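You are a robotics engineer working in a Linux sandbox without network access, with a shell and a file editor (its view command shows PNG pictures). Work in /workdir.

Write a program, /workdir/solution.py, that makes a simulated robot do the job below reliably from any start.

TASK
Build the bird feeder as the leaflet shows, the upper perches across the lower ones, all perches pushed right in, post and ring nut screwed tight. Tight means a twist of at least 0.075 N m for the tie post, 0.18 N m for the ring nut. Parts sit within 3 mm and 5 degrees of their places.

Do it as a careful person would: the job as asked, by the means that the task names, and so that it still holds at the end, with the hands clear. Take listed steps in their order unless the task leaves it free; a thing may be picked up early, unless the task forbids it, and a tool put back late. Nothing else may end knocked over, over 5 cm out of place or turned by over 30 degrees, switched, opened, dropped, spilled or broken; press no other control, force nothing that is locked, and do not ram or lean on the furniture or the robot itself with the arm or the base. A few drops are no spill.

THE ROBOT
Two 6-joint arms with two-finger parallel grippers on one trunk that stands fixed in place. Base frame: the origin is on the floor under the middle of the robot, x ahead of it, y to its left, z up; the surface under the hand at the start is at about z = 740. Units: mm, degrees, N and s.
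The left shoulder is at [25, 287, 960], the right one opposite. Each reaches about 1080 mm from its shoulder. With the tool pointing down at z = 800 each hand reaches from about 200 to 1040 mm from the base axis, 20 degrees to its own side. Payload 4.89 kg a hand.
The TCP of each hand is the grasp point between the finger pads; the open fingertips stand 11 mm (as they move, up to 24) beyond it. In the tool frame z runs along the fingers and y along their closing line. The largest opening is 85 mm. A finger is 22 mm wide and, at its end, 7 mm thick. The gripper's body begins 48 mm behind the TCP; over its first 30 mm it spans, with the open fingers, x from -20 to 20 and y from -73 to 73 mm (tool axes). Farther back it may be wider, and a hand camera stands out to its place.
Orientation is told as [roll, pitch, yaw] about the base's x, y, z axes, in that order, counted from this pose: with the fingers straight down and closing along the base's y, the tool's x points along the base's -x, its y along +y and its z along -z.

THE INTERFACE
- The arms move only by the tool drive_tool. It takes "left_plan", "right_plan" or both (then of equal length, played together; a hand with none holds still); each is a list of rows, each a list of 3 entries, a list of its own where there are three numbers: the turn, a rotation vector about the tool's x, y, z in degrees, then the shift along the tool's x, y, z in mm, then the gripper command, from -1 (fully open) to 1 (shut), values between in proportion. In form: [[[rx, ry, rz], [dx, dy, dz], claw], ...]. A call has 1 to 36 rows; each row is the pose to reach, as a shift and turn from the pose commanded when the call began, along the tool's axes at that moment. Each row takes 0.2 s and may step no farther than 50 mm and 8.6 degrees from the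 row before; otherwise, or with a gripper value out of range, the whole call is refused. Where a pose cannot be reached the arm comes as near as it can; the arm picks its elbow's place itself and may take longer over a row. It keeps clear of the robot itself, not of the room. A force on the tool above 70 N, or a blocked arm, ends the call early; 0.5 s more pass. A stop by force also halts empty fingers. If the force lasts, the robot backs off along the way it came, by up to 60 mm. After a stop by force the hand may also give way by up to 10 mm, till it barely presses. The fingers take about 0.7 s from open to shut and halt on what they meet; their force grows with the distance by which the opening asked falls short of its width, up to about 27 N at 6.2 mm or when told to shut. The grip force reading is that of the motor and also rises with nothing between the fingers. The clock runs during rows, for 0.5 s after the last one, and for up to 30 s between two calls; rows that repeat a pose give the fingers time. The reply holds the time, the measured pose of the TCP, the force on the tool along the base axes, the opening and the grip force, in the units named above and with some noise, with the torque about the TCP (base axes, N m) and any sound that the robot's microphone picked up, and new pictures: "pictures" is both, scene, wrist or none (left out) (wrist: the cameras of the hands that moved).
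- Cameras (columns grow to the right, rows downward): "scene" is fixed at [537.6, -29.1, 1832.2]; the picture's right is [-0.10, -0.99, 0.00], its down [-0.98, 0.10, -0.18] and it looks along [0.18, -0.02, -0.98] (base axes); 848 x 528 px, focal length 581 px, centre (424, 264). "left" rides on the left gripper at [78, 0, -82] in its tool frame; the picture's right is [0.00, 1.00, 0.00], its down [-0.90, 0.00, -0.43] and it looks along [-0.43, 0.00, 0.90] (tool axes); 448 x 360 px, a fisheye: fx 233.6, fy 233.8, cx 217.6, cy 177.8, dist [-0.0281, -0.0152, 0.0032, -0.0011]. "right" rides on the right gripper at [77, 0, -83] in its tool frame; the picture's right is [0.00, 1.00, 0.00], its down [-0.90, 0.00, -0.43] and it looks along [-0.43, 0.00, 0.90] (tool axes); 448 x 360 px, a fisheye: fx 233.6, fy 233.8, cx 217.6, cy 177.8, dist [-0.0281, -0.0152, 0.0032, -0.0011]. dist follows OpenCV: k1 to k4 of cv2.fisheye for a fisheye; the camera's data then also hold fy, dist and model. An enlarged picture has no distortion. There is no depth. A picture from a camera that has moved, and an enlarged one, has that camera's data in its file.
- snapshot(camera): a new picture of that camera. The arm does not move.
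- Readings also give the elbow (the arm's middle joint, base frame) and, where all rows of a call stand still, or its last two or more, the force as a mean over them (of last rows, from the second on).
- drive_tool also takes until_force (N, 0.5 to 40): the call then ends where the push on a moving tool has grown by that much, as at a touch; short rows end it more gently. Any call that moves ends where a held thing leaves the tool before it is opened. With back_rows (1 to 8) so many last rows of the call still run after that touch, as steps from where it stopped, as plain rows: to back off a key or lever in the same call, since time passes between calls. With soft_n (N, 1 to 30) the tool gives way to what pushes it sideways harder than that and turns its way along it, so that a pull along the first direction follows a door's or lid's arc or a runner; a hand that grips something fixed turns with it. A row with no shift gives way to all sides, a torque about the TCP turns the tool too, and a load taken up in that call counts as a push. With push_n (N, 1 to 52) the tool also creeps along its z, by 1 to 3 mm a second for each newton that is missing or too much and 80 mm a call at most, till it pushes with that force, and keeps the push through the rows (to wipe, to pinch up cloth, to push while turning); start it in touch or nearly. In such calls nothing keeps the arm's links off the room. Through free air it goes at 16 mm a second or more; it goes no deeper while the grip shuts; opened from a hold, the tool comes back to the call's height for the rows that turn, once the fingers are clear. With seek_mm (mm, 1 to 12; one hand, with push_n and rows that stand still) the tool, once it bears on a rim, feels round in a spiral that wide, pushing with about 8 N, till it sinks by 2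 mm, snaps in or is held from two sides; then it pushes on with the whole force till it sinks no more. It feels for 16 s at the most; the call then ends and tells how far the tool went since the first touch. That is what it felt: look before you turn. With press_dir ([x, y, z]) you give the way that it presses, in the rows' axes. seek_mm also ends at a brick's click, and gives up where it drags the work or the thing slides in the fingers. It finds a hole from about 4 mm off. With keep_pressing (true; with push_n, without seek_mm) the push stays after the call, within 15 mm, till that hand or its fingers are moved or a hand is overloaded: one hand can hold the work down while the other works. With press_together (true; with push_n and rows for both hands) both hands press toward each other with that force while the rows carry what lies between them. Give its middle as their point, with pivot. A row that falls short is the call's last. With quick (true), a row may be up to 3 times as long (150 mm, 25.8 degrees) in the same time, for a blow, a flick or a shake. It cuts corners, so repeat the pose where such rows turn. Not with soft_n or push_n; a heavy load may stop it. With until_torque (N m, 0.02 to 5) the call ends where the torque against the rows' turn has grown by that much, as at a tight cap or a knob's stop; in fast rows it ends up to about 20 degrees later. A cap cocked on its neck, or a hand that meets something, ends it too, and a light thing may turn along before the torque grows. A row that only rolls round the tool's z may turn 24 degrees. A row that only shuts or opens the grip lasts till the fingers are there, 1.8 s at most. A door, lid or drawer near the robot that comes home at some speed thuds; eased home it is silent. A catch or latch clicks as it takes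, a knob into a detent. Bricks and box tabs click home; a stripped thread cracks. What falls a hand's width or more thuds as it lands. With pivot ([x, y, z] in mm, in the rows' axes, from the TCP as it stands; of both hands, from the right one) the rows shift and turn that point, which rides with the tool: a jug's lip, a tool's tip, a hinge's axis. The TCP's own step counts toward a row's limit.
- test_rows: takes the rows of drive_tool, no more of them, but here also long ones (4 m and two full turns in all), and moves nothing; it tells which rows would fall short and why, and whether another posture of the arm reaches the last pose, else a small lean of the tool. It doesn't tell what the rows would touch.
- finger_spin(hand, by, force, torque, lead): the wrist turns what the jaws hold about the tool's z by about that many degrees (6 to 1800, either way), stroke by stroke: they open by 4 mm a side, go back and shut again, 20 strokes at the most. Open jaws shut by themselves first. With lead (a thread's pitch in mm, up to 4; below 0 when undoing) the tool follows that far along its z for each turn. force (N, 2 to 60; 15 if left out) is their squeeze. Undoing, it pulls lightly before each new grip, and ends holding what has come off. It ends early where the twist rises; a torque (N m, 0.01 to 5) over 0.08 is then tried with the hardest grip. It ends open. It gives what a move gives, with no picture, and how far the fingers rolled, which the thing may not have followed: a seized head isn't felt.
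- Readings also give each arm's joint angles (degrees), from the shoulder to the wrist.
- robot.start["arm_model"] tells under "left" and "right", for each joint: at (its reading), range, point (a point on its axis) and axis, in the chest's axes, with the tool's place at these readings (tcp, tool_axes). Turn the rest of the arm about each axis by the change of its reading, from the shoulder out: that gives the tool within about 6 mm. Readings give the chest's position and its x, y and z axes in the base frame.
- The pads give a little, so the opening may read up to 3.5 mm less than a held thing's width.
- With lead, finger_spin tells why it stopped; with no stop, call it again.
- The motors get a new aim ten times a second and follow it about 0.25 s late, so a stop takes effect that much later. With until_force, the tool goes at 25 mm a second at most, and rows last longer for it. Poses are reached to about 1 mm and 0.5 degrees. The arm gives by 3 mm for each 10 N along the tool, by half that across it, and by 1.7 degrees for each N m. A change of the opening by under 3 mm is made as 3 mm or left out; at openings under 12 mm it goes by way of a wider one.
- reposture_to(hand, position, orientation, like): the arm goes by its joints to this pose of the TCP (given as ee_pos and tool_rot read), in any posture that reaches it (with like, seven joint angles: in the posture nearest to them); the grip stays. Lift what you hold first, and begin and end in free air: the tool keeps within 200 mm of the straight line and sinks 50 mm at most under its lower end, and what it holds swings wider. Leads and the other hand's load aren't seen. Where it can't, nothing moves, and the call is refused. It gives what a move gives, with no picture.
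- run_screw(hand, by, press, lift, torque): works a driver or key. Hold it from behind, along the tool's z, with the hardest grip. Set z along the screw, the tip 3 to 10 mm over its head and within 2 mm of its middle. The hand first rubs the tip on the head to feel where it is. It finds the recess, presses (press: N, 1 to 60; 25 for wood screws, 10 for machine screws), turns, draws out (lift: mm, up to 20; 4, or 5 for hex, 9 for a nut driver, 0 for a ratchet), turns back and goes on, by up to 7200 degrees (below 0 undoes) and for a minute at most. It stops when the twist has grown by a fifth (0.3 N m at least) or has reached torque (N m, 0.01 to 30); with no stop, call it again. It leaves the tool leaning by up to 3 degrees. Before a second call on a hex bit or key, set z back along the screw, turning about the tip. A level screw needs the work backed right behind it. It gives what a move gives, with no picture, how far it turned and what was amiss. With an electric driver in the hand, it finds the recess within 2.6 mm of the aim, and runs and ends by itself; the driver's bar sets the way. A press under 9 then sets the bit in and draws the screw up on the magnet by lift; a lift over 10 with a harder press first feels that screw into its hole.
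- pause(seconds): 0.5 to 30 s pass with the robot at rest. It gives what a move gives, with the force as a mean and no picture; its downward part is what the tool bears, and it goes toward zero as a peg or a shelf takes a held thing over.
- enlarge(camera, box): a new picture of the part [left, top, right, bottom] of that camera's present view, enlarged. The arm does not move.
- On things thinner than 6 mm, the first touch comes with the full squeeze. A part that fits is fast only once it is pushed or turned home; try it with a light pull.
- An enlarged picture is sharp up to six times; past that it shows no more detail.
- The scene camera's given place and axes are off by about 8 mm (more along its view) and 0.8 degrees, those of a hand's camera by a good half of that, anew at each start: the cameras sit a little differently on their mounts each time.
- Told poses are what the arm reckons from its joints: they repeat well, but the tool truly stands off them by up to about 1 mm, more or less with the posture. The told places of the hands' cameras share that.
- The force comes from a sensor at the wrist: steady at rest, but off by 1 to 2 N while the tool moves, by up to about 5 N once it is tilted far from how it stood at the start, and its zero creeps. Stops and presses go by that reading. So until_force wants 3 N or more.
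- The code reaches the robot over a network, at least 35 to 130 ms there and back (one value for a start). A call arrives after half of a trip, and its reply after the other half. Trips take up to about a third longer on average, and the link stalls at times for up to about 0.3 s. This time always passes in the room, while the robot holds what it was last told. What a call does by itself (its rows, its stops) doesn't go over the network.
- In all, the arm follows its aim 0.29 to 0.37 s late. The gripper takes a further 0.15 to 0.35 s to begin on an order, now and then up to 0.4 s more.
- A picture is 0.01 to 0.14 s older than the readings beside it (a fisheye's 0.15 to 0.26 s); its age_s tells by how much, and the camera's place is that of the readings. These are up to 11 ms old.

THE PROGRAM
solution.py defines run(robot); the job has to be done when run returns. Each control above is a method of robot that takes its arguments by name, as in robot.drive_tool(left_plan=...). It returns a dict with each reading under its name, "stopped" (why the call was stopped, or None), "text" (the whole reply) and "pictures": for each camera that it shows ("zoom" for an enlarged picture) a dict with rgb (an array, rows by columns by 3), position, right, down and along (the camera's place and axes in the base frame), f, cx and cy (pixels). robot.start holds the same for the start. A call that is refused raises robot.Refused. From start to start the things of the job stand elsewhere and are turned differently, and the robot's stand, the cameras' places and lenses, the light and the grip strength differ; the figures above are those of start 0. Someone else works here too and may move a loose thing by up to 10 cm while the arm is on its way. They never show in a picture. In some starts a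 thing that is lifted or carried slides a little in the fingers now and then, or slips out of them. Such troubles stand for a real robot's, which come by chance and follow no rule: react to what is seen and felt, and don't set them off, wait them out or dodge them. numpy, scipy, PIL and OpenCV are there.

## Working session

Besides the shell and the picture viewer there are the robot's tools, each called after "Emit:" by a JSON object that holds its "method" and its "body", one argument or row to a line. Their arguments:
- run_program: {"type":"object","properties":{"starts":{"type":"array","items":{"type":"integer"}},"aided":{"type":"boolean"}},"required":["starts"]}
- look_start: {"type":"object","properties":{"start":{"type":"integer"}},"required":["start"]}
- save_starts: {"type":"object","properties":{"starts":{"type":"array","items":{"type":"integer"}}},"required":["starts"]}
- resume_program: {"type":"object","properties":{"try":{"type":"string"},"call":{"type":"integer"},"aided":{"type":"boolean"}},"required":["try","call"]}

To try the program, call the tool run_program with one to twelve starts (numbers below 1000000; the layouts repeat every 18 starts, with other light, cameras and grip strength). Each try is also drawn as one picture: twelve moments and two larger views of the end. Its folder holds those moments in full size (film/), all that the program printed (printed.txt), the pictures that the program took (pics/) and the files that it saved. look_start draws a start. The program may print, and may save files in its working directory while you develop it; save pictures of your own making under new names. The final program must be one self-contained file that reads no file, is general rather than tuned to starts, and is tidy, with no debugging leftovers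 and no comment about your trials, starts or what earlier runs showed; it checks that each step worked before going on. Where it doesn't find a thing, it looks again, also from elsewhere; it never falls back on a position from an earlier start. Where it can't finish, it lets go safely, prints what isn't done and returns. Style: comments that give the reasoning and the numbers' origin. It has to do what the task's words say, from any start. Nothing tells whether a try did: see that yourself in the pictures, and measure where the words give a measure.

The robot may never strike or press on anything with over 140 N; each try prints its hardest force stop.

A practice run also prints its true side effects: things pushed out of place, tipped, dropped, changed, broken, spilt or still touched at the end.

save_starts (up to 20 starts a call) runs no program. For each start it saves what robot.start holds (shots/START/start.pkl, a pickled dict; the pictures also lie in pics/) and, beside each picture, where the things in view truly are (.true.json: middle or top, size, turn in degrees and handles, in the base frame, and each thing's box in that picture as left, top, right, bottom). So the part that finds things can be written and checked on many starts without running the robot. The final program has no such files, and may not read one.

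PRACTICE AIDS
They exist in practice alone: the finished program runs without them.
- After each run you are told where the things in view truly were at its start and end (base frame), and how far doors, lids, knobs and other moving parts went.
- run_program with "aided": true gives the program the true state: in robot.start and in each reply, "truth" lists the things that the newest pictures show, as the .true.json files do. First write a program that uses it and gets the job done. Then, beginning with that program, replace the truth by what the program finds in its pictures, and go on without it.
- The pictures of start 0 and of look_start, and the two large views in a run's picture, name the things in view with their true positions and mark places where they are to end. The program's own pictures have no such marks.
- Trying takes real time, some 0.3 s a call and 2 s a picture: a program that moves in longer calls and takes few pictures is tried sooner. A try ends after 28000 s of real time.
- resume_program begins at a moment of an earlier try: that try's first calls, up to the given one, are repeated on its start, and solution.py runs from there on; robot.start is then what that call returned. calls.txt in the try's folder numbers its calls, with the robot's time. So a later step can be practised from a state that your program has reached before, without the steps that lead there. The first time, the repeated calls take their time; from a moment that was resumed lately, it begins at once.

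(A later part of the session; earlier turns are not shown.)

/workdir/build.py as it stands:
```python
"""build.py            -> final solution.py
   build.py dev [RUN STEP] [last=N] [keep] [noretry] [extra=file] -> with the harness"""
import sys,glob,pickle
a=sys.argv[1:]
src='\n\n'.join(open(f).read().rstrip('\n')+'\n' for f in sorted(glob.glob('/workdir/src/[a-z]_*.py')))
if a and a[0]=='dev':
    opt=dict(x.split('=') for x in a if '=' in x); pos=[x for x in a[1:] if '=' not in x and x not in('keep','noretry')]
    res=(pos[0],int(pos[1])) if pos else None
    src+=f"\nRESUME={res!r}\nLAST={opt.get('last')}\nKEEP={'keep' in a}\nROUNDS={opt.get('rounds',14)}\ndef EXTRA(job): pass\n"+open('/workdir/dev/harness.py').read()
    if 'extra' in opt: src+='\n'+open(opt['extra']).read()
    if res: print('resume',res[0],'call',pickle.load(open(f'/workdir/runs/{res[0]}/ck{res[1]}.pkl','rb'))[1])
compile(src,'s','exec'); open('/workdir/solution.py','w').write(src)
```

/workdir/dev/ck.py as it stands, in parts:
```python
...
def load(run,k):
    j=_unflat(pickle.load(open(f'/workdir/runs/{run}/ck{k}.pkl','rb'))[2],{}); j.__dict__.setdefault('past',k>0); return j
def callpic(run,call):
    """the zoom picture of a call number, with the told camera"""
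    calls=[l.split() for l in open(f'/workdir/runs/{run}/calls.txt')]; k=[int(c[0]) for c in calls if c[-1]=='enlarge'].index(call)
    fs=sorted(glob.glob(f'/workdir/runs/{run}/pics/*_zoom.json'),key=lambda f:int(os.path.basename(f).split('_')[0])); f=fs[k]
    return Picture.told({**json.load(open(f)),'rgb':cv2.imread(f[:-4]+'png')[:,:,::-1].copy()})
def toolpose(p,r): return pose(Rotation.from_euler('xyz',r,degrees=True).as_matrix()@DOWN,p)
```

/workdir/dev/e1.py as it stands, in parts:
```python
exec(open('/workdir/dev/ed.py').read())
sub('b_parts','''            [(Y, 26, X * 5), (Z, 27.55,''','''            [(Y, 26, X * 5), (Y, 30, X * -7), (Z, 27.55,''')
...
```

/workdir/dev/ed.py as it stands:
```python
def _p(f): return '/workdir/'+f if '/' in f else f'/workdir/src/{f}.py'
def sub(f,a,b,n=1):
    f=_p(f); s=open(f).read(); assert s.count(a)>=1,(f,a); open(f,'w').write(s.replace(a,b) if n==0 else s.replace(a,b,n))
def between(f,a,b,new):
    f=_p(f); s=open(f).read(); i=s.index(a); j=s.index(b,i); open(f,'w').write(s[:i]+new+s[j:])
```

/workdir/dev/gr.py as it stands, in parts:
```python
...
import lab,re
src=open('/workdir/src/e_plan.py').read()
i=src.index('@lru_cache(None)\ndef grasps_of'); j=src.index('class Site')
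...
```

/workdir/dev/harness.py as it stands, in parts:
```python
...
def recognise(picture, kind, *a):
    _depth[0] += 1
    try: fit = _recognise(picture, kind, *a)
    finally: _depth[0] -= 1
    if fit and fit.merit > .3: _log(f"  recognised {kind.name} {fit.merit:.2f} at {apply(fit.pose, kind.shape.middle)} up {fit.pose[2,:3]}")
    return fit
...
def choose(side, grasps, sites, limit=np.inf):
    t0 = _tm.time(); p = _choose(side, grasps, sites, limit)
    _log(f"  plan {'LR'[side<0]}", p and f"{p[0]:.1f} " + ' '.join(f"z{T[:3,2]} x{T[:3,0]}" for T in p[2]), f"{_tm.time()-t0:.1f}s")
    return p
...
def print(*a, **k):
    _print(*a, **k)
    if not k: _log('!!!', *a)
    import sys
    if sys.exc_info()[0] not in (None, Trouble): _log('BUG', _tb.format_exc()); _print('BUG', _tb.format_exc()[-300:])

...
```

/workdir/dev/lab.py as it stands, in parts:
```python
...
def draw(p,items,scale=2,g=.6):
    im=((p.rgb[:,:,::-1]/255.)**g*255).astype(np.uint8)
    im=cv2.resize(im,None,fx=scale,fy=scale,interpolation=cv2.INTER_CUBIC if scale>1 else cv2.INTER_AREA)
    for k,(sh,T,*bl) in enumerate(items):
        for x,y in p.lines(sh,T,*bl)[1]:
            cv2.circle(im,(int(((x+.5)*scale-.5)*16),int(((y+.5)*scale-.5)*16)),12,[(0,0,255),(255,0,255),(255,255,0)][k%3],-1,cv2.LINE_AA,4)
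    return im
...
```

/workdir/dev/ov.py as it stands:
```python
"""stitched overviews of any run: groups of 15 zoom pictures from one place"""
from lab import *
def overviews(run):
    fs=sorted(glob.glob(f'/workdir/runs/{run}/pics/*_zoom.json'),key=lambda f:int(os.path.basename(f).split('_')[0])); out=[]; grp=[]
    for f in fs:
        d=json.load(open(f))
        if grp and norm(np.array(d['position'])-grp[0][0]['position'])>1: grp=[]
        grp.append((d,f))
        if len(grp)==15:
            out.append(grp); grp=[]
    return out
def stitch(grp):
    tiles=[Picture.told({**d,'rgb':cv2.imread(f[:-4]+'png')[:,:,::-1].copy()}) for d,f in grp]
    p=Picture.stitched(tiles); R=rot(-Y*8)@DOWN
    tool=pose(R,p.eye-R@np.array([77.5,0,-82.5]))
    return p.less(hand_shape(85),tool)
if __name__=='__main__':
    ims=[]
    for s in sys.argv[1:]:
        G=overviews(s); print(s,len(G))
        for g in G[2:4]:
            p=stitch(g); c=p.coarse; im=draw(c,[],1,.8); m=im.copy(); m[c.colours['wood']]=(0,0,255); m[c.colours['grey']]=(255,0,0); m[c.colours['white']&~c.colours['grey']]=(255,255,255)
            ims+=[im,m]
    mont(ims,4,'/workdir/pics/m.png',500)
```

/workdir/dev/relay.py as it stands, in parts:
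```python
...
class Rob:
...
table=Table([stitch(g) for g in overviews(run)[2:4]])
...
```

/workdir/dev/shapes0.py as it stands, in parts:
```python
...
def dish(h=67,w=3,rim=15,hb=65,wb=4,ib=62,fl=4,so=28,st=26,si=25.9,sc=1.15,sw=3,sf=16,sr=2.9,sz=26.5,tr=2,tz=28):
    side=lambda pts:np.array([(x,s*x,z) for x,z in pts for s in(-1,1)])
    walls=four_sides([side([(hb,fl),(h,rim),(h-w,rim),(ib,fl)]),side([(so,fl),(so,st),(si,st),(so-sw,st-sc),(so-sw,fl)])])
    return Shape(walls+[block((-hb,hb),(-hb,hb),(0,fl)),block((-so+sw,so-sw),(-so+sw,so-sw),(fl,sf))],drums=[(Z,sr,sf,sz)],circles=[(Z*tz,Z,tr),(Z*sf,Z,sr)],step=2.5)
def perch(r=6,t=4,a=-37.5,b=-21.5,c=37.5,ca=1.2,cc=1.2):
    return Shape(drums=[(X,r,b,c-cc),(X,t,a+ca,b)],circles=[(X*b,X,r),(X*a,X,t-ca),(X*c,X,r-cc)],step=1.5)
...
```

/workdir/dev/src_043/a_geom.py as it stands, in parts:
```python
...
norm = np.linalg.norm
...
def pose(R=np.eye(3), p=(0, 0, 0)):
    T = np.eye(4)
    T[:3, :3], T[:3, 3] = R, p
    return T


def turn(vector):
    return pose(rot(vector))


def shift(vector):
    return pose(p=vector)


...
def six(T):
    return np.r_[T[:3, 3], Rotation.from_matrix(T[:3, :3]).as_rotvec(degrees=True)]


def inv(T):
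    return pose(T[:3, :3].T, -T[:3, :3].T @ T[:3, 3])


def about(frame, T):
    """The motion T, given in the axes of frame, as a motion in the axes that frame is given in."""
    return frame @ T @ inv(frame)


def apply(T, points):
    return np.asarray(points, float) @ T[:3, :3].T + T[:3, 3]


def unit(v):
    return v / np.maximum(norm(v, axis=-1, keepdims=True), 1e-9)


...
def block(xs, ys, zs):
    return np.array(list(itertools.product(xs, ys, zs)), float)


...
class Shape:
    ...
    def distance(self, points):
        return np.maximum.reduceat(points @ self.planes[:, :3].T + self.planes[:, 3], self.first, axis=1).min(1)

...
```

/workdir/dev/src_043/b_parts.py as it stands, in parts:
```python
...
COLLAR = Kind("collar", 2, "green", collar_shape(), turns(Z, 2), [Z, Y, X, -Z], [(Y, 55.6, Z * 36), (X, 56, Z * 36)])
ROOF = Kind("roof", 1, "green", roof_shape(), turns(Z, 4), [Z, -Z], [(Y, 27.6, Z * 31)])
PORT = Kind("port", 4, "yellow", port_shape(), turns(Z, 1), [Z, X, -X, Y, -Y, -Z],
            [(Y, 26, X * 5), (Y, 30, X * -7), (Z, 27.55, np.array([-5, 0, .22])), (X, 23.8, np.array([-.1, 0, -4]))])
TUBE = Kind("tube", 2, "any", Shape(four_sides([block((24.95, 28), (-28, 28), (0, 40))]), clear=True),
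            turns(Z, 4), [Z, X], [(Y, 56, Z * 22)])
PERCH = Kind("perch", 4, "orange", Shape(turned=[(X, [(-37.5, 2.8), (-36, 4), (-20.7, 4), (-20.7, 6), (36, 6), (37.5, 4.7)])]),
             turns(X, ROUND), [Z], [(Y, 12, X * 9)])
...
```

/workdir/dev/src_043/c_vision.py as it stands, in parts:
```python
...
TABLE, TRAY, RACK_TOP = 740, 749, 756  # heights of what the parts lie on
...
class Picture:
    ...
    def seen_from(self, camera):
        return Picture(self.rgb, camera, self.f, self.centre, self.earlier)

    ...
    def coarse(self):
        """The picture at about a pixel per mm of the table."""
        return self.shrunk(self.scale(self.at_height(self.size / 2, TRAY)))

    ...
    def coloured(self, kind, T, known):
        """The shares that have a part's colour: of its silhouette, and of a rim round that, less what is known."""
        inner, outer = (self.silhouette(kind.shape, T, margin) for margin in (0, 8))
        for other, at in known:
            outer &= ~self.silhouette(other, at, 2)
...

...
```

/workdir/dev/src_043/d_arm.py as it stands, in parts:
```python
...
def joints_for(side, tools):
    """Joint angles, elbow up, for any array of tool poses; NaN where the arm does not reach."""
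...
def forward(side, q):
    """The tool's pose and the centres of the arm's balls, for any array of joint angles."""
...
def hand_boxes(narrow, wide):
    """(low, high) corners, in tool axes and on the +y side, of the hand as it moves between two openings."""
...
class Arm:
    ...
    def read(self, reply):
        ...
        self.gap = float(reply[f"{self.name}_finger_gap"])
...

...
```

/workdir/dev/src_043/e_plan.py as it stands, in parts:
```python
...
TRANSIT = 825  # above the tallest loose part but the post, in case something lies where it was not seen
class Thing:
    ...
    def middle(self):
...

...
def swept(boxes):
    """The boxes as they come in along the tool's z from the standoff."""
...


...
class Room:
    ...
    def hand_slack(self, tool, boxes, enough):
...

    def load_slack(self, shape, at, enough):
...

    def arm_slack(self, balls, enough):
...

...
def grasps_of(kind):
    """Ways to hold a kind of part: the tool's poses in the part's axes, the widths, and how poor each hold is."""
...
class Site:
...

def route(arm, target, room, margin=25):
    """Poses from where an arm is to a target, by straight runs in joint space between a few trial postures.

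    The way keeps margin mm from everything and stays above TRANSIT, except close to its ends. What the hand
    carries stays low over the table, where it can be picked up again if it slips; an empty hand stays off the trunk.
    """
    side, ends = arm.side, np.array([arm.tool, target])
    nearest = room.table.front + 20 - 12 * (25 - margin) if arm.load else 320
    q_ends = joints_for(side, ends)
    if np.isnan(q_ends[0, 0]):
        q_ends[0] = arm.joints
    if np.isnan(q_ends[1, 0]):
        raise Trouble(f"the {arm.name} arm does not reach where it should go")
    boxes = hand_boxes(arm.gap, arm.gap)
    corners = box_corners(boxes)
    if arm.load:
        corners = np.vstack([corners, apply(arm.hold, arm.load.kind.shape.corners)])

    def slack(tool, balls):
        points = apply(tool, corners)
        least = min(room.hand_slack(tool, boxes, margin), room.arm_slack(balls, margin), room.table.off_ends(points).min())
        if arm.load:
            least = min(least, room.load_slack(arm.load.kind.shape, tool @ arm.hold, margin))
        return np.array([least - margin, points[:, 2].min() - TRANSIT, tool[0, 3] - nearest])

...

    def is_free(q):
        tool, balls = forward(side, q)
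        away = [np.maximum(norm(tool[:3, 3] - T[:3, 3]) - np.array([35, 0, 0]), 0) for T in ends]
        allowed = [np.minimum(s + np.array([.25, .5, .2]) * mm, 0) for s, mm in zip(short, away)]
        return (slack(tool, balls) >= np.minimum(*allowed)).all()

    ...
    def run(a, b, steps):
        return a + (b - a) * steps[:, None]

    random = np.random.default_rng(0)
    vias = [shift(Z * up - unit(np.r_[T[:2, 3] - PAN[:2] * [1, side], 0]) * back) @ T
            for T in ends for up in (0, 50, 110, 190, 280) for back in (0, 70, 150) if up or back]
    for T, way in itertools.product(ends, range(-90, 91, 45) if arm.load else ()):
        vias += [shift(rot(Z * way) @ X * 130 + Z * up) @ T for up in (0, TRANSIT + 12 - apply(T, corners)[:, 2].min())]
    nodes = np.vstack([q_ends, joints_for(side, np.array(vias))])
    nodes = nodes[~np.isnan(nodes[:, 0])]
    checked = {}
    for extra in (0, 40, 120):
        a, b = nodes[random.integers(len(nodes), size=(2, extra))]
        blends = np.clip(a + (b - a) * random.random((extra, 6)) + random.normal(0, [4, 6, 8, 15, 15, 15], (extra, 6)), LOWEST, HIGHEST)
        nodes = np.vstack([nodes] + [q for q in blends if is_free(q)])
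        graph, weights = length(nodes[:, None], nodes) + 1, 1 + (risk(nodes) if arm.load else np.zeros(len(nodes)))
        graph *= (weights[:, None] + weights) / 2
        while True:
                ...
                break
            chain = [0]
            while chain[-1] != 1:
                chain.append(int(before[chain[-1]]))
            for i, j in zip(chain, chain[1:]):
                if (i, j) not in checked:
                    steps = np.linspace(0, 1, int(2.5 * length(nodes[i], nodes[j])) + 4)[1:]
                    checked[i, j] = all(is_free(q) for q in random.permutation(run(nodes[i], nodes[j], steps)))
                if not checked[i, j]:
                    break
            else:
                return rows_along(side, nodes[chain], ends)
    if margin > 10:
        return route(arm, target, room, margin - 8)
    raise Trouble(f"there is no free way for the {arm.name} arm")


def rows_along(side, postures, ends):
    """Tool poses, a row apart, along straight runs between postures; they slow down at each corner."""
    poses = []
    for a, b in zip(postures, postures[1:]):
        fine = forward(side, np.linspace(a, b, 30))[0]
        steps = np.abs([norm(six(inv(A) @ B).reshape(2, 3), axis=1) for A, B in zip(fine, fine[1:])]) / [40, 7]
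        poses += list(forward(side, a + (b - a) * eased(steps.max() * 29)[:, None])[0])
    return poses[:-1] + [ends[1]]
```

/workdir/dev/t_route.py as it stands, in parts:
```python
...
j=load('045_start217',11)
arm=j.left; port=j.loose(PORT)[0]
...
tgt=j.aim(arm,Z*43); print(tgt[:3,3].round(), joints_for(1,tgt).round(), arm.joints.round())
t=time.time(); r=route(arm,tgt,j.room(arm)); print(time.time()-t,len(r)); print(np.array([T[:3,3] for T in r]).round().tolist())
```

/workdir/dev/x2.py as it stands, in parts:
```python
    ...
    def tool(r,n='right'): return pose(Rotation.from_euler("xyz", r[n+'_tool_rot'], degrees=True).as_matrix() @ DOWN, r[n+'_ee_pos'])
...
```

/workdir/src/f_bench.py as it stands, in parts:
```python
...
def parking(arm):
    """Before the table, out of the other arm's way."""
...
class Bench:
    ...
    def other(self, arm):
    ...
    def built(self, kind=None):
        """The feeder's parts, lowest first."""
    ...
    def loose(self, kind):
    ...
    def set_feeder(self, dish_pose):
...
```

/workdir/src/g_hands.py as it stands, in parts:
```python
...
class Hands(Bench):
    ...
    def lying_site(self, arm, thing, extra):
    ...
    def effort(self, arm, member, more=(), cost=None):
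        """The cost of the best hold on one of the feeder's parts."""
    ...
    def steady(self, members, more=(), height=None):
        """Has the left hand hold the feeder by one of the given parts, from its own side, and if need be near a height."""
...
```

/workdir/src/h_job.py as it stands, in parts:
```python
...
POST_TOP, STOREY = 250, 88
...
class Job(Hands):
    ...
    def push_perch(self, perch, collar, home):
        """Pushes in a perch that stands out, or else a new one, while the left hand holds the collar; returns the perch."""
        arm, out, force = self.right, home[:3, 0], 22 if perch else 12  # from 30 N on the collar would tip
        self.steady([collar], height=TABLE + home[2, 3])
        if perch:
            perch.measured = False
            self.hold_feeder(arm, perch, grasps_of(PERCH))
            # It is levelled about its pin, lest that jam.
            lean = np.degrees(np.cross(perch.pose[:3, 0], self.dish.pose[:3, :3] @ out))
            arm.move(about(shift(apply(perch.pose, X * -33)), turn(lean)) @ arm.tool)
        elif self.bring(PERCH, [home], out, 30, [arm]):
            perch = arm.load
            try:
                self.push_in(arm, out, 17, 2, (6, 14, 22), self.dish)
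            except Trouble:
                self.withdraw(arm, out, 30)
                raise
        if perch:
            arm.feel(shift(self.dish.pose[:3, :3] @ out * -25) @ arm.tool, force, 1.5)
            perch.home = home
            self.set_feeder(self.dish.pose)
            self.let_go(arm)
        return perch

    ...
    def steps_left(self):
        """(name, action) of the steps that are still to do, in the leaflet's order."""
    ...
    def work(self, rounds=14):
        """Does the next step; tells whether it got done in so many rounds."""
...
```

```bash
cd /workdir/dev && cat >> t_route.py <<'E'
room=j.room(arm); boxes=hand_boxes(26,26)
print('front',j.table.front)
for dy,dz in [(0,0),(20,0),(40,0),(60,0),(80,0),(100,0),(130,0),(0,30),(0,60),(0,100)]:
    T=shift([0,dy,dz])@tgt; q=joints_for(1,T); tool,balls=forward(1,q)
    print(dy,dz,'hand',round(room.hand_slack(tool,boxes,60),1),'arm',round(room.arm_slack(balls,60),1),'load',round(room.load_slack(PORT.shape,tool@arm.hold,60),1))
E
python3 t_route.py | tail -11
```

```text
front 624.0
0 0 hand 21.1 arm 60 load 7.0
20 0 hand 32.8 arm 60 load 15.0
40 0 hand 42.8 arm 60 load 33.2
60 0 hand 53.0 arm 60 load 53.2
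80 0 hand 60.0 arm 60 load 60.0
100 0 hand 60.0 arm 60 load 60.0
130 0 hand 60.0 arm 60 load 60.0
0 30 hand 24.0 arm 60 load 14.8
0 60 hand 25.2 arm 60 load 18.3
0 100 hand 50.7 arm 60 load 27.0
```

```bash
cd /workdir/dev && cat > t_route2.py <<'E'
exec(open('t_route.py').read().split("t=time.time()")[0])
import lab,inspect
s=open('/workdir/src/e_plan.py').read(); s=s[s.index('def route('):s.index('def rows_along')]
s=s.replace("                if not checked[i, j]:\n","                if not checked[i, j]:\n                    bad=[q for q in run(nodes[i],nodes[j],steps) if not is_free(q)]\n                    if bad: print('blocked',forward(side,nodes[i])[0][:3,3].round(),forward(side,nodes[j])[0][:3,3].round(),round(distance[0]),'at',forward(side,bad[0])[0][:3,3].round(),slack(*forward(side,bad[0])).round(1), len(bad))\n")
s=s.replace("    def is_free(q):","    print(short)\n    def is_free(q):")
exec(s,lab.__dict__)
r=lab.route(arm,tgt,j.room(arm))
E
python3 t_route2.py | head -50
```

```text
[707.  72. 945.] [  8.  32.  85. 121.  61.  99.] [-14.  62.  40.  72.  86.   7.]
[array([ -9.4, -32.6,  -2. ]), array([-20.,  -2.,  -2.])]
blocked [801. 453. 822.] [799. 164. 864.] 128 at [802. 447. 821.] [ -3.2 -31.1 158.3] 43
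blocked [801. 453. 822.] [801. 322. 822.] 133 at [801. 442. 822.] [  0.  -30.6 157.4] 12
blocked [801. 453. 822.] [837.  72. 864.] 138 at [804. 445. 821.] [ -1.5 -31.4 159.5] 43
blocked [801. 453. 822.] [801. 322. 864.] 144 at [802. 442. 825.] [  0.  -27.1 157.5] 8
blocked [801. 453. 822.] [801. 452. 872.] 148 at [801. 452. 872.] [ -7.4  19.4 156.6] 1
blocked [801. 453. 822.] [801. 582. 822.] 151 at [802. 462. 822.] [-15.4 -30.6 157.5] 14
blocked [801. 453. 822.] [799. -20. 864.] 161 at [804. 444. 821.] [ -0.5 -31.5 159.5] 54
blocked [801. 453. 822.] [801. 582. 864.] 166 at [802. 461. 824.] [-14.5 -28.  157.7] 16
blocked [801. 453. 822.] [731. 449. 822.] 183 at [795. 453. 822.] [ -7.3 -30.3 150.9] 19
blocked [801. 453. 822.] [801. 452. 932.] 191 at [803. 453. 867.] [ -8.1  15.  159.5] 8
blocked [801. 453. 822.] [837.  72. 945.] 213 at [804. 445. 823.] [ -1.4 -29.6 159.6] 19
blocked [801. 453. 822.] [799. 164. 945.] 215 at [804. 441. 825.] [  0.  -27.8 159.9] 16
blocked [801. 453. 822.] [731. 449. 872.] 217 at [758. 452. 856.] [ -5.    3.6 113.9] 8
blocked [801. 453. 822.] [707. 202. 864.] 223 at [801. 448. 822.] [ -4.4 -30.6 157. ] 50
blocked [801. 453. 822.] [707.  72. 945.] 242 at [802. 446. 823.] [ -2.2 -29.4 157.7] 22
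blocked [801. 453. 822.] [707. -58. 864.] 249 at [803. 445. 821.] [ -0.5 -31.5 158.7] 64
blocked [801. 453. 822.] [799. -20. 945.] 252 at [804. 444. 823.] [ -0.4 -29.9 159.5] 24
blocked [801. 453. 822.] [731. 449. 932.] 266 at [778. 453. 865.] [ -6.6  12.3 134.1] 13
blocked [801. 453. 822.] [ 731.  449. 1012.] 326 at [789. 453. 866.] [ -7.6  13.5 145.4] 15
blocked [801. 453. 822.] [707. 202. 945.] 343 at [801. 439. 828.] [  0.  -25.4 157.3] 14
blocked [801. 453. 822.] [707.  72. 995.] 346 at [803. 440. 827.] [  0.  -26.3 158.8] 12
blocked [801. 453. 822.] [707. -58. 945.] 371 at [803. 445. 823.] [ -0.4 -30.  158.6] 45
blocked [801. 453. 822.] [ 731.  449. 1102.] 400 at [798. 454. 863.] [ -8.6  10.2 153.6] 19
blocked [801. 453. 822.] [ 707.   72. 1055.] 452 at [806. 420. 840.] [ -4.4 -14.  161.6] 5
blocked [801. 453. 822.] [651. 446. 822.] 476 at [794. 453. 822.] [ -7.7 -30.  150.5] 34
blocked [801. 453. 822.] [651. 446. 872.] 499 at [762. 454. 842.] [ -7.5 -10.1 118.3] 19
blocked [801. 453. 822.] [651. 446. 932.] 543 at [770. 454. 856.] [ -7.7   3.9 125.7] 21
blocked [801. 453. 822.] [645. 105. 945.] 553 at [801. 442. 825.] [  0.  -27.8 157.3] 19
blocked [801. 453. 822.] [ 651.  446. 1012.] 594 at [781. 454. 861.] [ -8.    8.7 136.8] 23
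blocked [ 707.   72. 1135.] [707.  72. 945.] 598 at [ 716.   70. 1027.] [ -8.  174.8  72. ] 1
blocked [801. 453. 822.] [645. 105. 995.] 615 at [802. 430. 832.] [ -3.7 -21.  157.6] 9
blocked [ 707.   72. 1135.] [707.  72. 995.] 625 at [ 711.   71. 1031.] [ -7.3 178.8  66.8] 1
blocked [ 707.   72. 1055.] [707.  72. 945.] 632 at [ 708.   71. 1034.] [ -6.8 181.8  64.4] 1
blocked [801. 453. 822.] [ 651.  446. 1102.] 653 at [788. 454. 862.] [ -8.5   9.9 144.2] 23
blocked [799. 164. 864.] [707.  72. 945.] 654 at [712.  76. 940.] [-21.8  88.1  68.4] 1
```

```bash
cd /workdir/dev && cat dry.py
```

```text
"""dry.py RUN...: planning only, the whole job; prints the loads' ways"""
import sys
runs=sys.argv[1:]; sys.argv=['x']
src=open('/workdir/dev/relay.py').read(); exec(src[:src.index('run,step=sys.argv')])
import resource
_r=lab.route
def route(arm,target,room,margin=25):
    t0=time.time(); P=_r(arm,target,room,margin)
    if arm.load and margin==25 and VERBOSE:
        m=np.array([apply(T@arm.hold,arm.load.kind.shape.middle) for T in P]); 
        print(f'  {arm.load.kind.name:8s} {len(P)} rows {time.time()-t0:.1f}s',' '.join(f'{p[0]-room.table.front:.0f},{p[1]:.0f},{p[2]-740:.0f}' for p in m[np.linspace(0,len(m)-1,8).astype(int)]))
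    return P
lab.route=route; VERBOSE=len(runs)<3
for run in runs:
    j=load(run,1); j.__class__=M; j.robot=Rob(j); j.trace=[]; t0=time.time(); msgs=[]; lab.print=lambda *a: msgs.append(a[0][:70])
    for a in j.arms: a.robot=j.robot
    try:
        while j.steps_left() and j.work(6): pass
    except KeyError: pass
    print(run,'left',[n for n,_ in j.steps_left()],j.trace,msgs,f'{time.time()-t0:.0f}s',resource.getrusage(0).ru_maxrss//1024,'MB',flush=True)
```

```bash
cd /workdir/dev && cat relay.py | head -60 && cat > dry2.py <<'E'
"""planning only; prints loaded routes that rise well above both ends"""
import sys
runs=sys.argv[1:]; sys.argv=['x']
src=open('/workdir/dev/relay.py').read(); exec(src[:src.index('run,step=sys.argv')])
_r=lab.route; stats=[]
def route(arm,target,room,margin=25):
    P=_r(arm,target,room,margin)
    if arm.load and margin==25:
        m=np.array([apply(T@arm.hold,arm.load.kind.shape.middle) for T in [arm.tool]+P]); over=m[:,2].max()-max(m[0,2],m[-1,2],840)
        stats.append((arm.load.kind.name,len(P),round(over),round(m[:,0].min()-room.table.front)))
    return P
lab.route=route
for run in runs:
    j=load(run,1); j.__class__=M; j.robot=Rob(j); j.trace=[]; t0=time.time(); msgs=[]; lab.print=lambda *a: msgs.append(a[0][:70]); stats.clear()
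    for a in j.arms: a.robot=j.robot
    try:
        while j.steps_left() and j.work(6): pass
    except KeyError: pass
    print(run,[n for n,_ in j.steps_left()],msgs,'rows',sum(s[1] for s in stats),[s for s in stats if s[2]>30 or s[3]<15],f'{time.time()-t0:.0f}s',flush=True)
E
(timeout 560 python3 dry2.py 045_start212 045_start213 045_start214 > /tmp/a.txt 2>&1 &  timeout 560 python3 dry2.py 045_start215 045_start216 045_start217 > /tmp/b.txt 2>&1; wait); cat /tmp/a.txt /tmp/b.txt | cut -c1-700
```

```text
"""relay.py RUN STEP [n] [seed]: planning only; the step's part is dropped every way up at random places"""
from ck import *
import lab, traceback, builtins
lab._log=lambda *a:None
class Rob:
    class Refused(Exception): pass
    def __init__(s,j):
        s.job=j; s.w={}; s.rep={'stopped':None}
        for a in j.arms: s.put(a.name,a.side,a.tool,a.gap)
    def put(s,nm,sd,T,g):
        q=joints_for(sd,T); q=np.nan_to_num(q)
        s.rep.update({nm+'_ee_pos':T[:3,3],nm+'_tool_rot':Rotation.from_matrix(T[:3,:3]@DOWN).as_euler('xyz',degrees=True),nm+'_finger_gap':g,nm+'_joint angles':np.insert(q,2,0),nm+'_contact_force':np.zeros(3),nm+'_wrist_torque':np.zeros(3)})
    def drive_tool(s,**kw):
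        nm='left' if 'left_plan' in kw else 'right'; sd=1 if nm=='left' else -1
        T0=pose(Rotation.from_euler('xyz',s.rep[nm+'_tool_rot'],degrees=True).as_matrix()@DOWN,s.rep[nm+'_ee_pos']); P=T0
        for r,d,c in kw[nm+'_plan']:
            T=T0@pose(rot(r),d); D=six(inv(P)@T); assert norm(D[:3])<=50 and norm(D[3:])<=8.6,D; P=T
        a=s.job.left if sd==1 else s.job.right
        if kw.get('until_force') and a.load and a.load.home is None:
            L=T@a.hold; low=apply(L,a.load.kind.shape.corners)[:,2].min(); fl=floor_at(s.job,apply(L,a.load.kind.shape.middle))
            if low<fl: T=shift(Z*(fl-low))@T
        T=T@motion(RNG.normal(0,[.3,.3,.3,.2,.2,.2]))
        g=(1-c)*42.5; s.put(nm,sd,T,g if g>0 else s.w[nm]); return dict(s.rep)
    def finger_spin(s,**k): return {**s.rep,"stopped":"torque asked for","text":""}
    def pause(s,**k): return dict(s.rep)
def floor_at(j,p):
    t=j.table; return TABLE if t.bare[int((p[0]-t.xs[0])/4),int((p[1]-t.ys[0])/4)] else TRAY
class M(Job):
    def amiss(s,*a): return None
    def push_in(s,arm,*a): arm.move(s.aim(arm,Z*0))
    def scout(s,kind): raise KeyError('given up')
    def survey(s): pass
    def look_at_part(s,arm,t): t.measured=True
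    def look_at_feeder(s,*a): pass
    def find_feeder(s,*a): pass
    def sound(s,*a): pass
    def look_at_load(s,*a): pass
    def close_on(s,arm,tool,width): s.robot.w[arm.name]=width; Job.close_on(s,arm,tool,width)
    def lay(s,arm,site=None):
        t=arm.load; Job.lay(s,arm,site); s.trace.append(f"{arm.name[0]}{t.pose[2,:3].round().astype(int).tolist()}@{t.middle[:2].round().astype(int).tolist()}".replace(' ',''))
RNG=np.random.default_rng(int(sys.argv[4]) if len(sys.argv)>4 else 0)
run,step=sys.argv[1],int(sys.argv[2]); n=int(sys.argv[3]) if len(sys.argv)>3 else 1
from ov import overviews,stitch
table=Table([stitch(g) for g in overviews(run)[2:4]])
name=load(run,step).steps_left()[0][0]; kind=[k for k in KINDS if name.startswith(k.name)][0]
ups=kind.ups[1:] if kind is POST else kind.ups
for up in ups*n:
    j=load(run,step); j.__class__=M; j.table.bare=table.bare; j.robot=Rob(j); j.trace=[]
    for a in j.arms: a.robot=j.robot
    if j.steadying: j.free_feeder()
    j.things+=j.cradles()
    for t in j.loose(kind): j.things.remove(t)
    pts=np.vstack([t.cloud[::3] for t in j.things]); tree=cKDTree(pts[:,:2]); side=1 if kind in (PORT,COLLAR,TUBE) else -1
    while True:
        p=np.array([j.table.front+RNG.uniform(40,330),j.dish.middle[1]+side*RNG.uniform(-100,420),0])
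        T=shift(p)@turn(Z*RNG.uniform(0,360))@resting_poses(kind,up,floor_at(j,p))[0]; t=Thing(kind,T)
        if tree.query(t.cloud[:,:2])[0].min()>15 and t.cloud[:,0].min()>j.table.front: break
    j.things.append(t); t0=time.time(); msgs=[]; lab.print=lambda *a: msgs.append(a[0][:70])
    try: ok=j.work(8)
    except KeyError: ok=False
045_start212 [] [] rows 409 [('post', 21, 50, 59), ('collar', 27, 50, 59), ('port', 47, 156, 59), ('tube', 20, 50, 61), ('collar', 40, 50, 61), ('tube', 23, 50, 62), ('roof', 25, 50, 62)] 55s
045_start213 [] [] rows 425 [('post', 30, 223, 117), ('collar', 25, 50, 117), ('tube', 16, 50, 116), ('collar', 33, 50, 116), ('tube', 36, 50, 87), ('roof', 21, 50, 116)] 58s
045_start214 [] [] rows 385 [('post', 30, 50, 54), ('collar', 45, 50, 112), ('tube', 23, 50, 113), ('collar', 24, 50, 113), ('tube', 18, 50, 114), ('roof', 22, 71, 114)] 60s
045_start215 [] [] rows 455 [('post', 56, 280, 84), ('collar', 16, 50, 84), ('tube', 24, 50, 84), ('collar', 29, 50, 84), ('port', 45, 240, 43), ('tube', 20, 50, 82), ('roof', 24, 50, 82), ('ring nut', 41, 190, 74)] 71s
045_start216 [] [] rows 318 [('post', 31, 91, 31), ('collar', 19, 50, 92), ('port', 22, 190, 37), ('tube', 25, 50, 92), ('tube', 21, 50, 93), ('roof', 24, 50, 93)] 50s
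045_start217 [] [] rows 303 [('post', 24, 50, 25), ('port', 27, 50, 66), ('port', 25, 50, 85), ('tube', 17, 50, 85), ('port', 25, 190, 84), ('tube', 19, 50, 83), ('roof', 22, 50, 83)] 46s
```

```bash
cd /workdir/dev && cp -r ../src src_045 && python3 - <<'E'
exec(open('/workdir/dev/ed.py').read())
sub('e_plan','''    nearest = room.table.front + 20 - 12 * (25 - margin) if arm.load else 320
''','''    nearest = room.table.front + 20 - 12 * (25 - margin) if arm.load else 320
    highest = max(*ends[:, 2, 3], TRANSIT + 50) + 60 + 15 * (25 - margin) if arm.load else np.inf
''')
sub('e_plan','''tool[0, 3] - nearest])''','''min(tool[0, 3] - nearest, highest - tool[2, 3])])''')
sub('e_plan','''    nodes = np.vstack([q_ends, joints_for(side, np.array(vias))])
''','''    nodes = np.vstack([q_ends, joints_for(side, np.array([T for T in vias if T[2, 3] < highest]))])
''')
E
sed -i 's/    P=_r(arm,target,room,margin)/    t0=time.time(); P=_r(arm,target,room,margin); margins.append(margin)/; s/^_r=lab.route; stats=\[\]/_r=lab.route; stats=[]; margins=[]/; s/round(m\[:,0\].min()-room.table.front)))/round(m[:,0].min()-room.table.front),min(margins),round(time.time()-t0,1)))/; s/^    return P/    if margin==25: margins.clear()\n    return P/; s/if s\[2\]>30 or s\[3\]<15/if s[2]>60 or s[3]<15 or s[4]<25 or s[5]>3/' dry2.py
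(timeout 560 python3 dry2.py 045_start212 045_start213 045_start214 > /tmp/a.txt 2>&1 &  timeout 560 python3 dry2.py 045_start215 045_start216 045_start217 > /tmp/b.txt 2>&1; wait); cat /tmp/a.txt /tmp/b.txt | cut -c1-700
```

```text
045_start212 [] [] rows 385 [('port', 35, 76, 59, 25, 0.3)] 55s
045_start213 [] [] rows 428 [] 58s
045_start214 [] [] rows 370 [] 60s
045_start215 [] [] rows 422 [('post', 36, 96, 84, 17, 3.4), ('port', 37, 69, 43, 25, 1.3)] 74s
045_start216 [] [] rows 319 [] 50s
045_start217 [] [] rows 311 [] 46s
```

```bash
cd /workdir/dev && cat > t_hold.py <<'E'
from ck import *
for run in ['045_start213','045_start215','045_start212','045_start216','044_start210','044_start208','044_start209']:
    j=load(run,18); j.left.tool=parking(j.left); j.right.tool=parking(j.right); j.steadying=None
    for storey in (0,1):
        collar=j.built(COLLAR)[storey]; d=(collar.pose[:3,0]); yaw=np.degrees(np.arctan2(d[1],d[0]))
        j.set_feeder(about(shift(j.dish.pose[:3,3]),turn(Z*(90-yaw)))@j.dish.pose)
        perches=[p for p in j.built(PERCH) if (p.home[2,3]>STOREY)==storey]; pr=min(perches,key=lambda p:p.middle[1]); pl=max(perches,key=lambda p:p.middle[1])
        def cost(tools,height=TABLE+pr.home[2,3]):
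            pads = tools[:, 2, 3] + 10 * tools[:, 2, 2]
            return 3 * np.maximum(.6 + tools[:, 1, 2], 0) + (np.abs(pads - height) / 12 if height else 0)
        print(run,storey,j.dish.middle.round(),'right perch',round(j.effort(j.right,pr),1),'left:',[(t.kind.name,round(j.effort(j.left,t,(),cost),1)) for t in [j.dish,pl]+j.built(COLLAR)+j.built(TUBE)])
E
python3 t_hold.py
```

```text
045_start213 0 [695.   8. 753.] right perch 2.0 left: [('dish', inf), ('perch', 2.1), ('collar', inf), ('collar', 14.8), ('tube', 11.5), ('tube', inf)]
045_start213 1 [695.   8. 753.] right perch 2.0 left: [('dish', inf), ('perch', 2.0), ('collar', inf), ('collar', 6.4), ('tube', 10.2), ('tube', inf)]
045_start215 0 [ 660. -143.  754.] right perch 2.0 left: [('dish', inf), ('perch', 2.1), ('collar', inf), ('collar', 14.9), ('tube', 11.2), ('tube', inf)]
045_start215 1 [ 660. -143.  754.] right perch 2.0 left: [('dish', inf), ('perch', 2.0), ('collar', inf), ('collar', 6.2), ('tube', 10.2), ('tube', inf)]
045_start212 0 [735.  39. 753.] right perch 2.0 left: [('dish', inf), ('perch', 2.1), ('collar', inf), ('collar', 14.8), ('tube', 11.5), ('tube', inf)]
045_start212 1 [735.  39. 753.] right perch 2.0 left: [('dish', inf), ('perch', 2.1), ('collar', inf), ('collar', 6.4), ('tube', 10.2), ('tube', inf)]
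045_start216 0 [670. -64. 755.] right perch 2.0 left: [('dish', inf), ('perch', 2.2), ('collar', inf), ('collar', 14.9), ('tube', 11.5), ('tube', inf)]
045_start216 1 [670. -64. 755.] right perch 2.0 left: [('dish', inf), ('perch', 2.0), ('collar', inf), ('collar', 6.5), ('tube', 10.1), ('tube', inf)]
044_start210 0 [661.  64. 754.] right perch 2.0 left: [('dish', inf), ('perch', 2.0), ('collar', inf), ('collar', 14.8), ('tube', 11.5), ('tube', inf)]
044_start210 1 [661.  64. 754.] right perch 2.0 left: [('dish', inf), ('perch', 2.1), ('collar', inf), ('collar', 6.5), ('tube', 10.2), ('tube', inf)]
044_start208 0 [ 711. -146.  755.] right perch 2.0 left: [('dish', inf), ('perch', 2.2), ('collar', inf), ('collar', 14.9), ('tube', 11.3), ('tube', inf)]
044_start208 1 [ 711. -146.  755.] right perch 2.0 left: [('dish', inf), ('perch', 2.0), ('collar', inf), ('collar', 6.3), ('tube', 10.1), ('tube', inf)]
044_start209 0 [783. -40. 755.] right perch 2.0 left: [('dish', inf), ('perch', 2.2), ('collar', inf), ('collar', 14.9), ('tube', 11.5), ('tube', inf)]
044_start209 1 [783. -40. 755.] right perch 2.0 left: [('dish', inf), ('perch', 2.0), ('collar', inf), ('collar', 6.5), ('tube', 10.1), ('tube', inf)]
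```

```bash
cd /workdir && python3 - <<'E'
exec(open('/workdir/dev/ed.py').read())
sub('h_job','''        """Pushes in a perch that stands out, or else a new one, while the left hand holds the collar; returns the perch."""
        arm, out, force = self.right, home[:3, 0], 22 if perch else 12  # from 30 N on the collar would tip
        self.steady([collar], height=TABLE + home[2, 3])
''','''        """Pushes in a perch that stands out, or else a new one, while the left hand holds against it; returns the perch."""
        arm, out, force = self.right, home[:3, 0], 22 if perch else 12  # from 30 N on the collar would tip
        # The roof bars the way to the collar. The opposite perch serves as well, as it is in line with the push.
        opposite = [other for other in self.built(PERCH) if norm(other.home[:3, 3] - home[:3, 3] * [-1, -1, 1]) < 30]
        self.steady([collar] + (opposite if self.built(ROOF) else []), height=TABLE + home[2, 3])
''')
E
python3 build.py dev 045_start213 18
```

```text
resume 045_start213 call 601
```

```bash
cd /workdir/dev && cat ov.py && cat > t_tilt.py <<'E'
from ck import *
run='045_start217'; j=load(run,11)
j.set_feeder(about(shift(j.dish.pose[:3,3]),turn(Z*180))@j.dish.pose); j.set_feeder(shift(np.r_[706.4,16.4,740]-j.dish.pose[:3,3])@j.dish.pose)
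def pic(call,p,r):
    told=callpic(run,call); T=toolpose(p,r); return told.seen_from(about(T,j.left.mount)@told.camera)
P=[pic(508,[790.9,139,817.4],[-28,-42,-81]),pic(610,[762.2,108.2,853.5],[0,-20,-100]),pic(614,[765.7,100.7,846.7],[-20,2,0])]
known=[(t.kind.shape,t.pose) for t in j.built() if t is not j.dish]
UPS=[unit(u) for u in block(*[(-1,0,1)]*3) if u.any()]
ims=[]
for p in P:
    t0=time.time(); f=recognise(p,PORT,PORT.ups,np.array([753,38,762.]),known); t1=time.time()
    g=recognise(p,PORT,UPS,np.array([753,38,762.]),known)
    for x in (f,g):
        if x: print(round(x.merit,2),round(x.score,2),apply(x.pose,PORT.shape.middle),x.pose[2,:3],p.coarse.coloured(PORT,x.pose,known))
        else: print(None)
    print(t1-t0,time.time()-t1)
    ims.append(draw(p,[(PORT.shape,x.pose) for x in (f,g) if x],1))
cv2.imwrite('/workdir/pics/t.png',np.hstack([cv2.resize(i,(420,420)) for i in ims]))
E
python3 t_tilt.py
```

```text
"""stitched overviews of any run: groups of 15 zoom pictures from one place"""
from lab import *
def overviews(run):
    fs=sorted(glob.glob(f'/workdir/runs/{run}/pics/*_zoom.json'),key=lambda f:int(os.path.basename(f).split('_')[0])); out=[]; grp=[]
    for f in fs:
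        d=json.load(open(f))
        if grp and norm(np.array(d['position'])-grp[0][0]['position'])>1: grp=[]
        grp.append((d,f))
        if len(grp)==15:
            out.append(grp); grp=[]
    return out
def stitch(grp):
    tiles=[Picture.told({**d,'rgb':cv2.imread(f[:-4]+'png')[:,:,::-1].copy()}) for d,f in grp]
    p=Picture.stitched(tiles); R=rot(-Y*8)@DOWN
    tool=pose(R,p.eye-R@np.array([77.5,0,-82.5]))
    return p.less(hand_shape(85),tool)
if __name__=='__main__':
    ims=[]
    for s in sys.argv[1:]:
        G=overviews(s); print(s,len(G))
        for g in G[2:4]:
            p=stitch(g); c=p.coarse; im=draw(c,[],1,.8); m=im.copy(); m[c.colours['wood']]=(0,0,255); m[c.colours['grey']]=(255,0,0); m[c.colours['white']&~c.colours['grey']]=(255,255,255)
            ims+=[im,m]
    mont(ims,4,'/workdir/pics/m.png',500)
0.28 0.41 [754.41  59.56 762.95] [-0.35 -0.93 -0.12] [np.float64(0.7298616761594793), np.float64(0.11189634864546526)]
0.34 0.39 [751.94  38.51 761.65] [-0.47 -0.12 -0.87] [np.float64(0.9425087108013938), np.float64(0.050381679389312976)]
2.363584041595459 4.356350898742676
0.5 0.54 [752.38  39.27 762.69] [-0.49 -0.    0.87] [np.float64(0.9711307137129109), np.float64(0.024553571428571428)]
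0.5 0.54 [752.38  39.28 762.69] [-0.49 -0.    0.87] [np.float64(0.9711307137129109), np.float64(0.024553571428571428)]
2.9804329872131348 1.9010047912597656
0.63 0.64 [751.56  38.72 762.66] [-0.49 -0.    0.87] [np.float64(0.9295918367346939), np.float64(0.04905660377358491)]
0.23 0.39 [775.43  36.54 765.72] [-0.7   0.14  0.7 ] [np.float64(0.24686192468619247), np.float64(0.3951612903225806)]
2.8071913719177246 1.7774837017059326
```

View /workdir/pics/t.png

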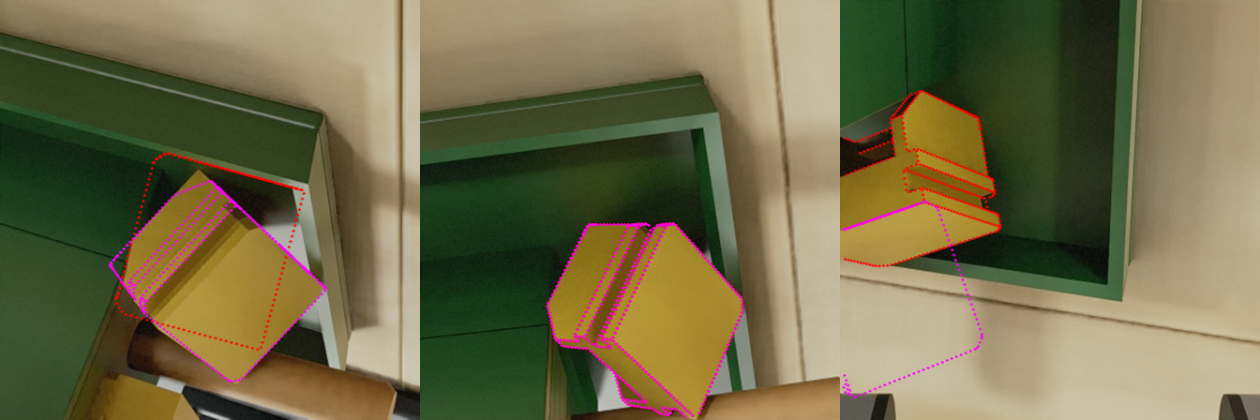

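```bash
cd /workdir && W=150 ./lg 045_start217 11 11 | grep -E "ring nut" | head -8; cd dev; cat > t_tilt2.py <<'E'
exec(open('t_tilt.py').read().split("ims=[]")[0])
f=recognise(P[1],PORT,PORT.ups,np.array([753,38,762.]),known)
port=j.loose(PORT)[0]; port.pose=f.pose; j.left.tool=parking(j.left); j.right.tool=parking(j.right)
for turnby in (0,90,180,270):
    M=about(shift(j.dish.pose[:3,3]),turn(Z*turnby)); d0=j.dish.pose; p0=port.pose; j.set_feeder(M@d0); port.pose=M@p0
    for arm in j.arms:
        s=j.lying_site(arm,port,None); p=choose(arm.side,grasps_of(PORT),[s]); print(turnby,arm.name,p and (round(p[0],1),p[1],p[2][0][:3,2]))
    j.set_feeder(d0); port.pose=p0
E
python3 t_tilt2.py
```

```text
 #460 fit ring nut 0.30 n177 at [686.6 -342.1 754.4] moved [0.3 4.1 2.9 -2.4 0.1 -1. ]
 #460 fit ring nut 0.29 n176 at [686.4 -341.9 754.1] moved [-1.1 5.6 -2.1 -0.1 -0.3 -1.6]
 recognised ring nut 0.39 at [748.6 38.9 758.2] up [0.5 0.8 -0. ]
 recognised ring nut 0.39 at [749.9 36.7 751.7] up [0.6 0.8 -0. ]
 recognised ring nut 0.37 at [750.9 63.9 753.5] up [0.8 0.6 -0.2]
 recognised ring nut 0.38 at [686.2 -341.9 754.8] up [0.9 -0.1 -0.3]
 recognised ring nut 0.38 at [748.6 38.9 758.2] up [0.5 0.8 -0. ]
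 recognised ring nut 0.37 at [686.2 -341.9 754.8] up [0.9 -0.1 -0.3]
0 left None
0 right None
90 left None
90 right None
180 left None
180 right None
270 left None
270 right None
```

```bash
cd /workdir/dev && cat > t_tilt3.py <<'E'
exec(open('t_tilt.py').read().split("ims=[]")[0])
f=recognise(P[1],PORT,PORT.ups,np.array([753,38,762.]),known)
port=j.loose(PORT)[0]; port.pose=f.pose; j.left.tool=parking(j.left); j.right.tool=parking(j.right)
print(six(inv(j.dish.pose)@port.pose), port.pose[:3,:3])
allt=list(j.things)
for name,drop in [('perch',lambda t:t.kind is PERCH),('perch+port',lambda t:t.kind in(PERCH,PORT) and t is not port),('dish',lambda t:t is j.dish)]:
    j.things=[t for t in allt if not drop(t)]
    for arm in j.arms:
        s=j.lying_site(arm,port,None); p=choose(arm.side,grasps_of(PORT),[s]); print(name,arm.name,p and (round(p[0],1),p[1],p[2][0][:3,2],p[2][0][:3,1]))
j.things=allt
# best slack over all grasps
holds,widths,poor=grasps_of(PORT); room=j.room(j.left,[port]); res=[]
for h,w in zip(holds,widths):
    T=port.pose@h
    if T[2,2]>-.2: continue
    for op in (11,6,3):
        b=swept(hand_boxes(w,w+op)); res.append((room.hand_slack(T,b,8),op,w,T[:3,2].round(1)))
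for op in (11,6,3): print(sorted([r for r in res if r[1]==op],key=lambda r:-r[0])[:3])
E
python3 t_tilt3.py
```

```text
[ 23.11 -45.89  22.42 -29.31  18.59 111.6 ] [[-0.8   0.41 -0.45]
 [-0.36 -0.91 -0.2 ]
 [-0.49 -0.    0.87]]
perch left None
perch right None
perch+port left None
perch+port right None
dish left None
dish right None
[(np.float64(-3.889718201957976), 11, np.float64(30.0), array([-0.9, -0.4, -0.2])), (np.float64(-3.889718201957976), 11, np.float64(30.0), array([-0.9, -0.4, -0.2])), (np.float64(-4.160014031743632), 11, np.float64(30.0), array([-0.9, -0.4, -0.2]))]
[(np.float64(-3.259528180963745), 6, np.float64(30.0), array([-0.9, -0.4, -0.2])), (np.float64(-3.259528180963745), 6, np.float64(30.0), array([-0.9, -0.4, -0.2])), (np.float64(-3.348430522509034), 6, np.float64(30.0), array([-0.9, -0.4, -0.2]))]
[(np.float64(-3.259528180963745), 3, np.float64(30.0), array([-0.9, -0.4, -0.2])), (np.float64(-3.259528180963745), 3, np.float64(30.0), array([-0.9, -0.4, -0.2])), (np.float64(-3.3481748990192273), 3, np.float64(30.0), array([-0.8, -0.4, -0.5]))]
```

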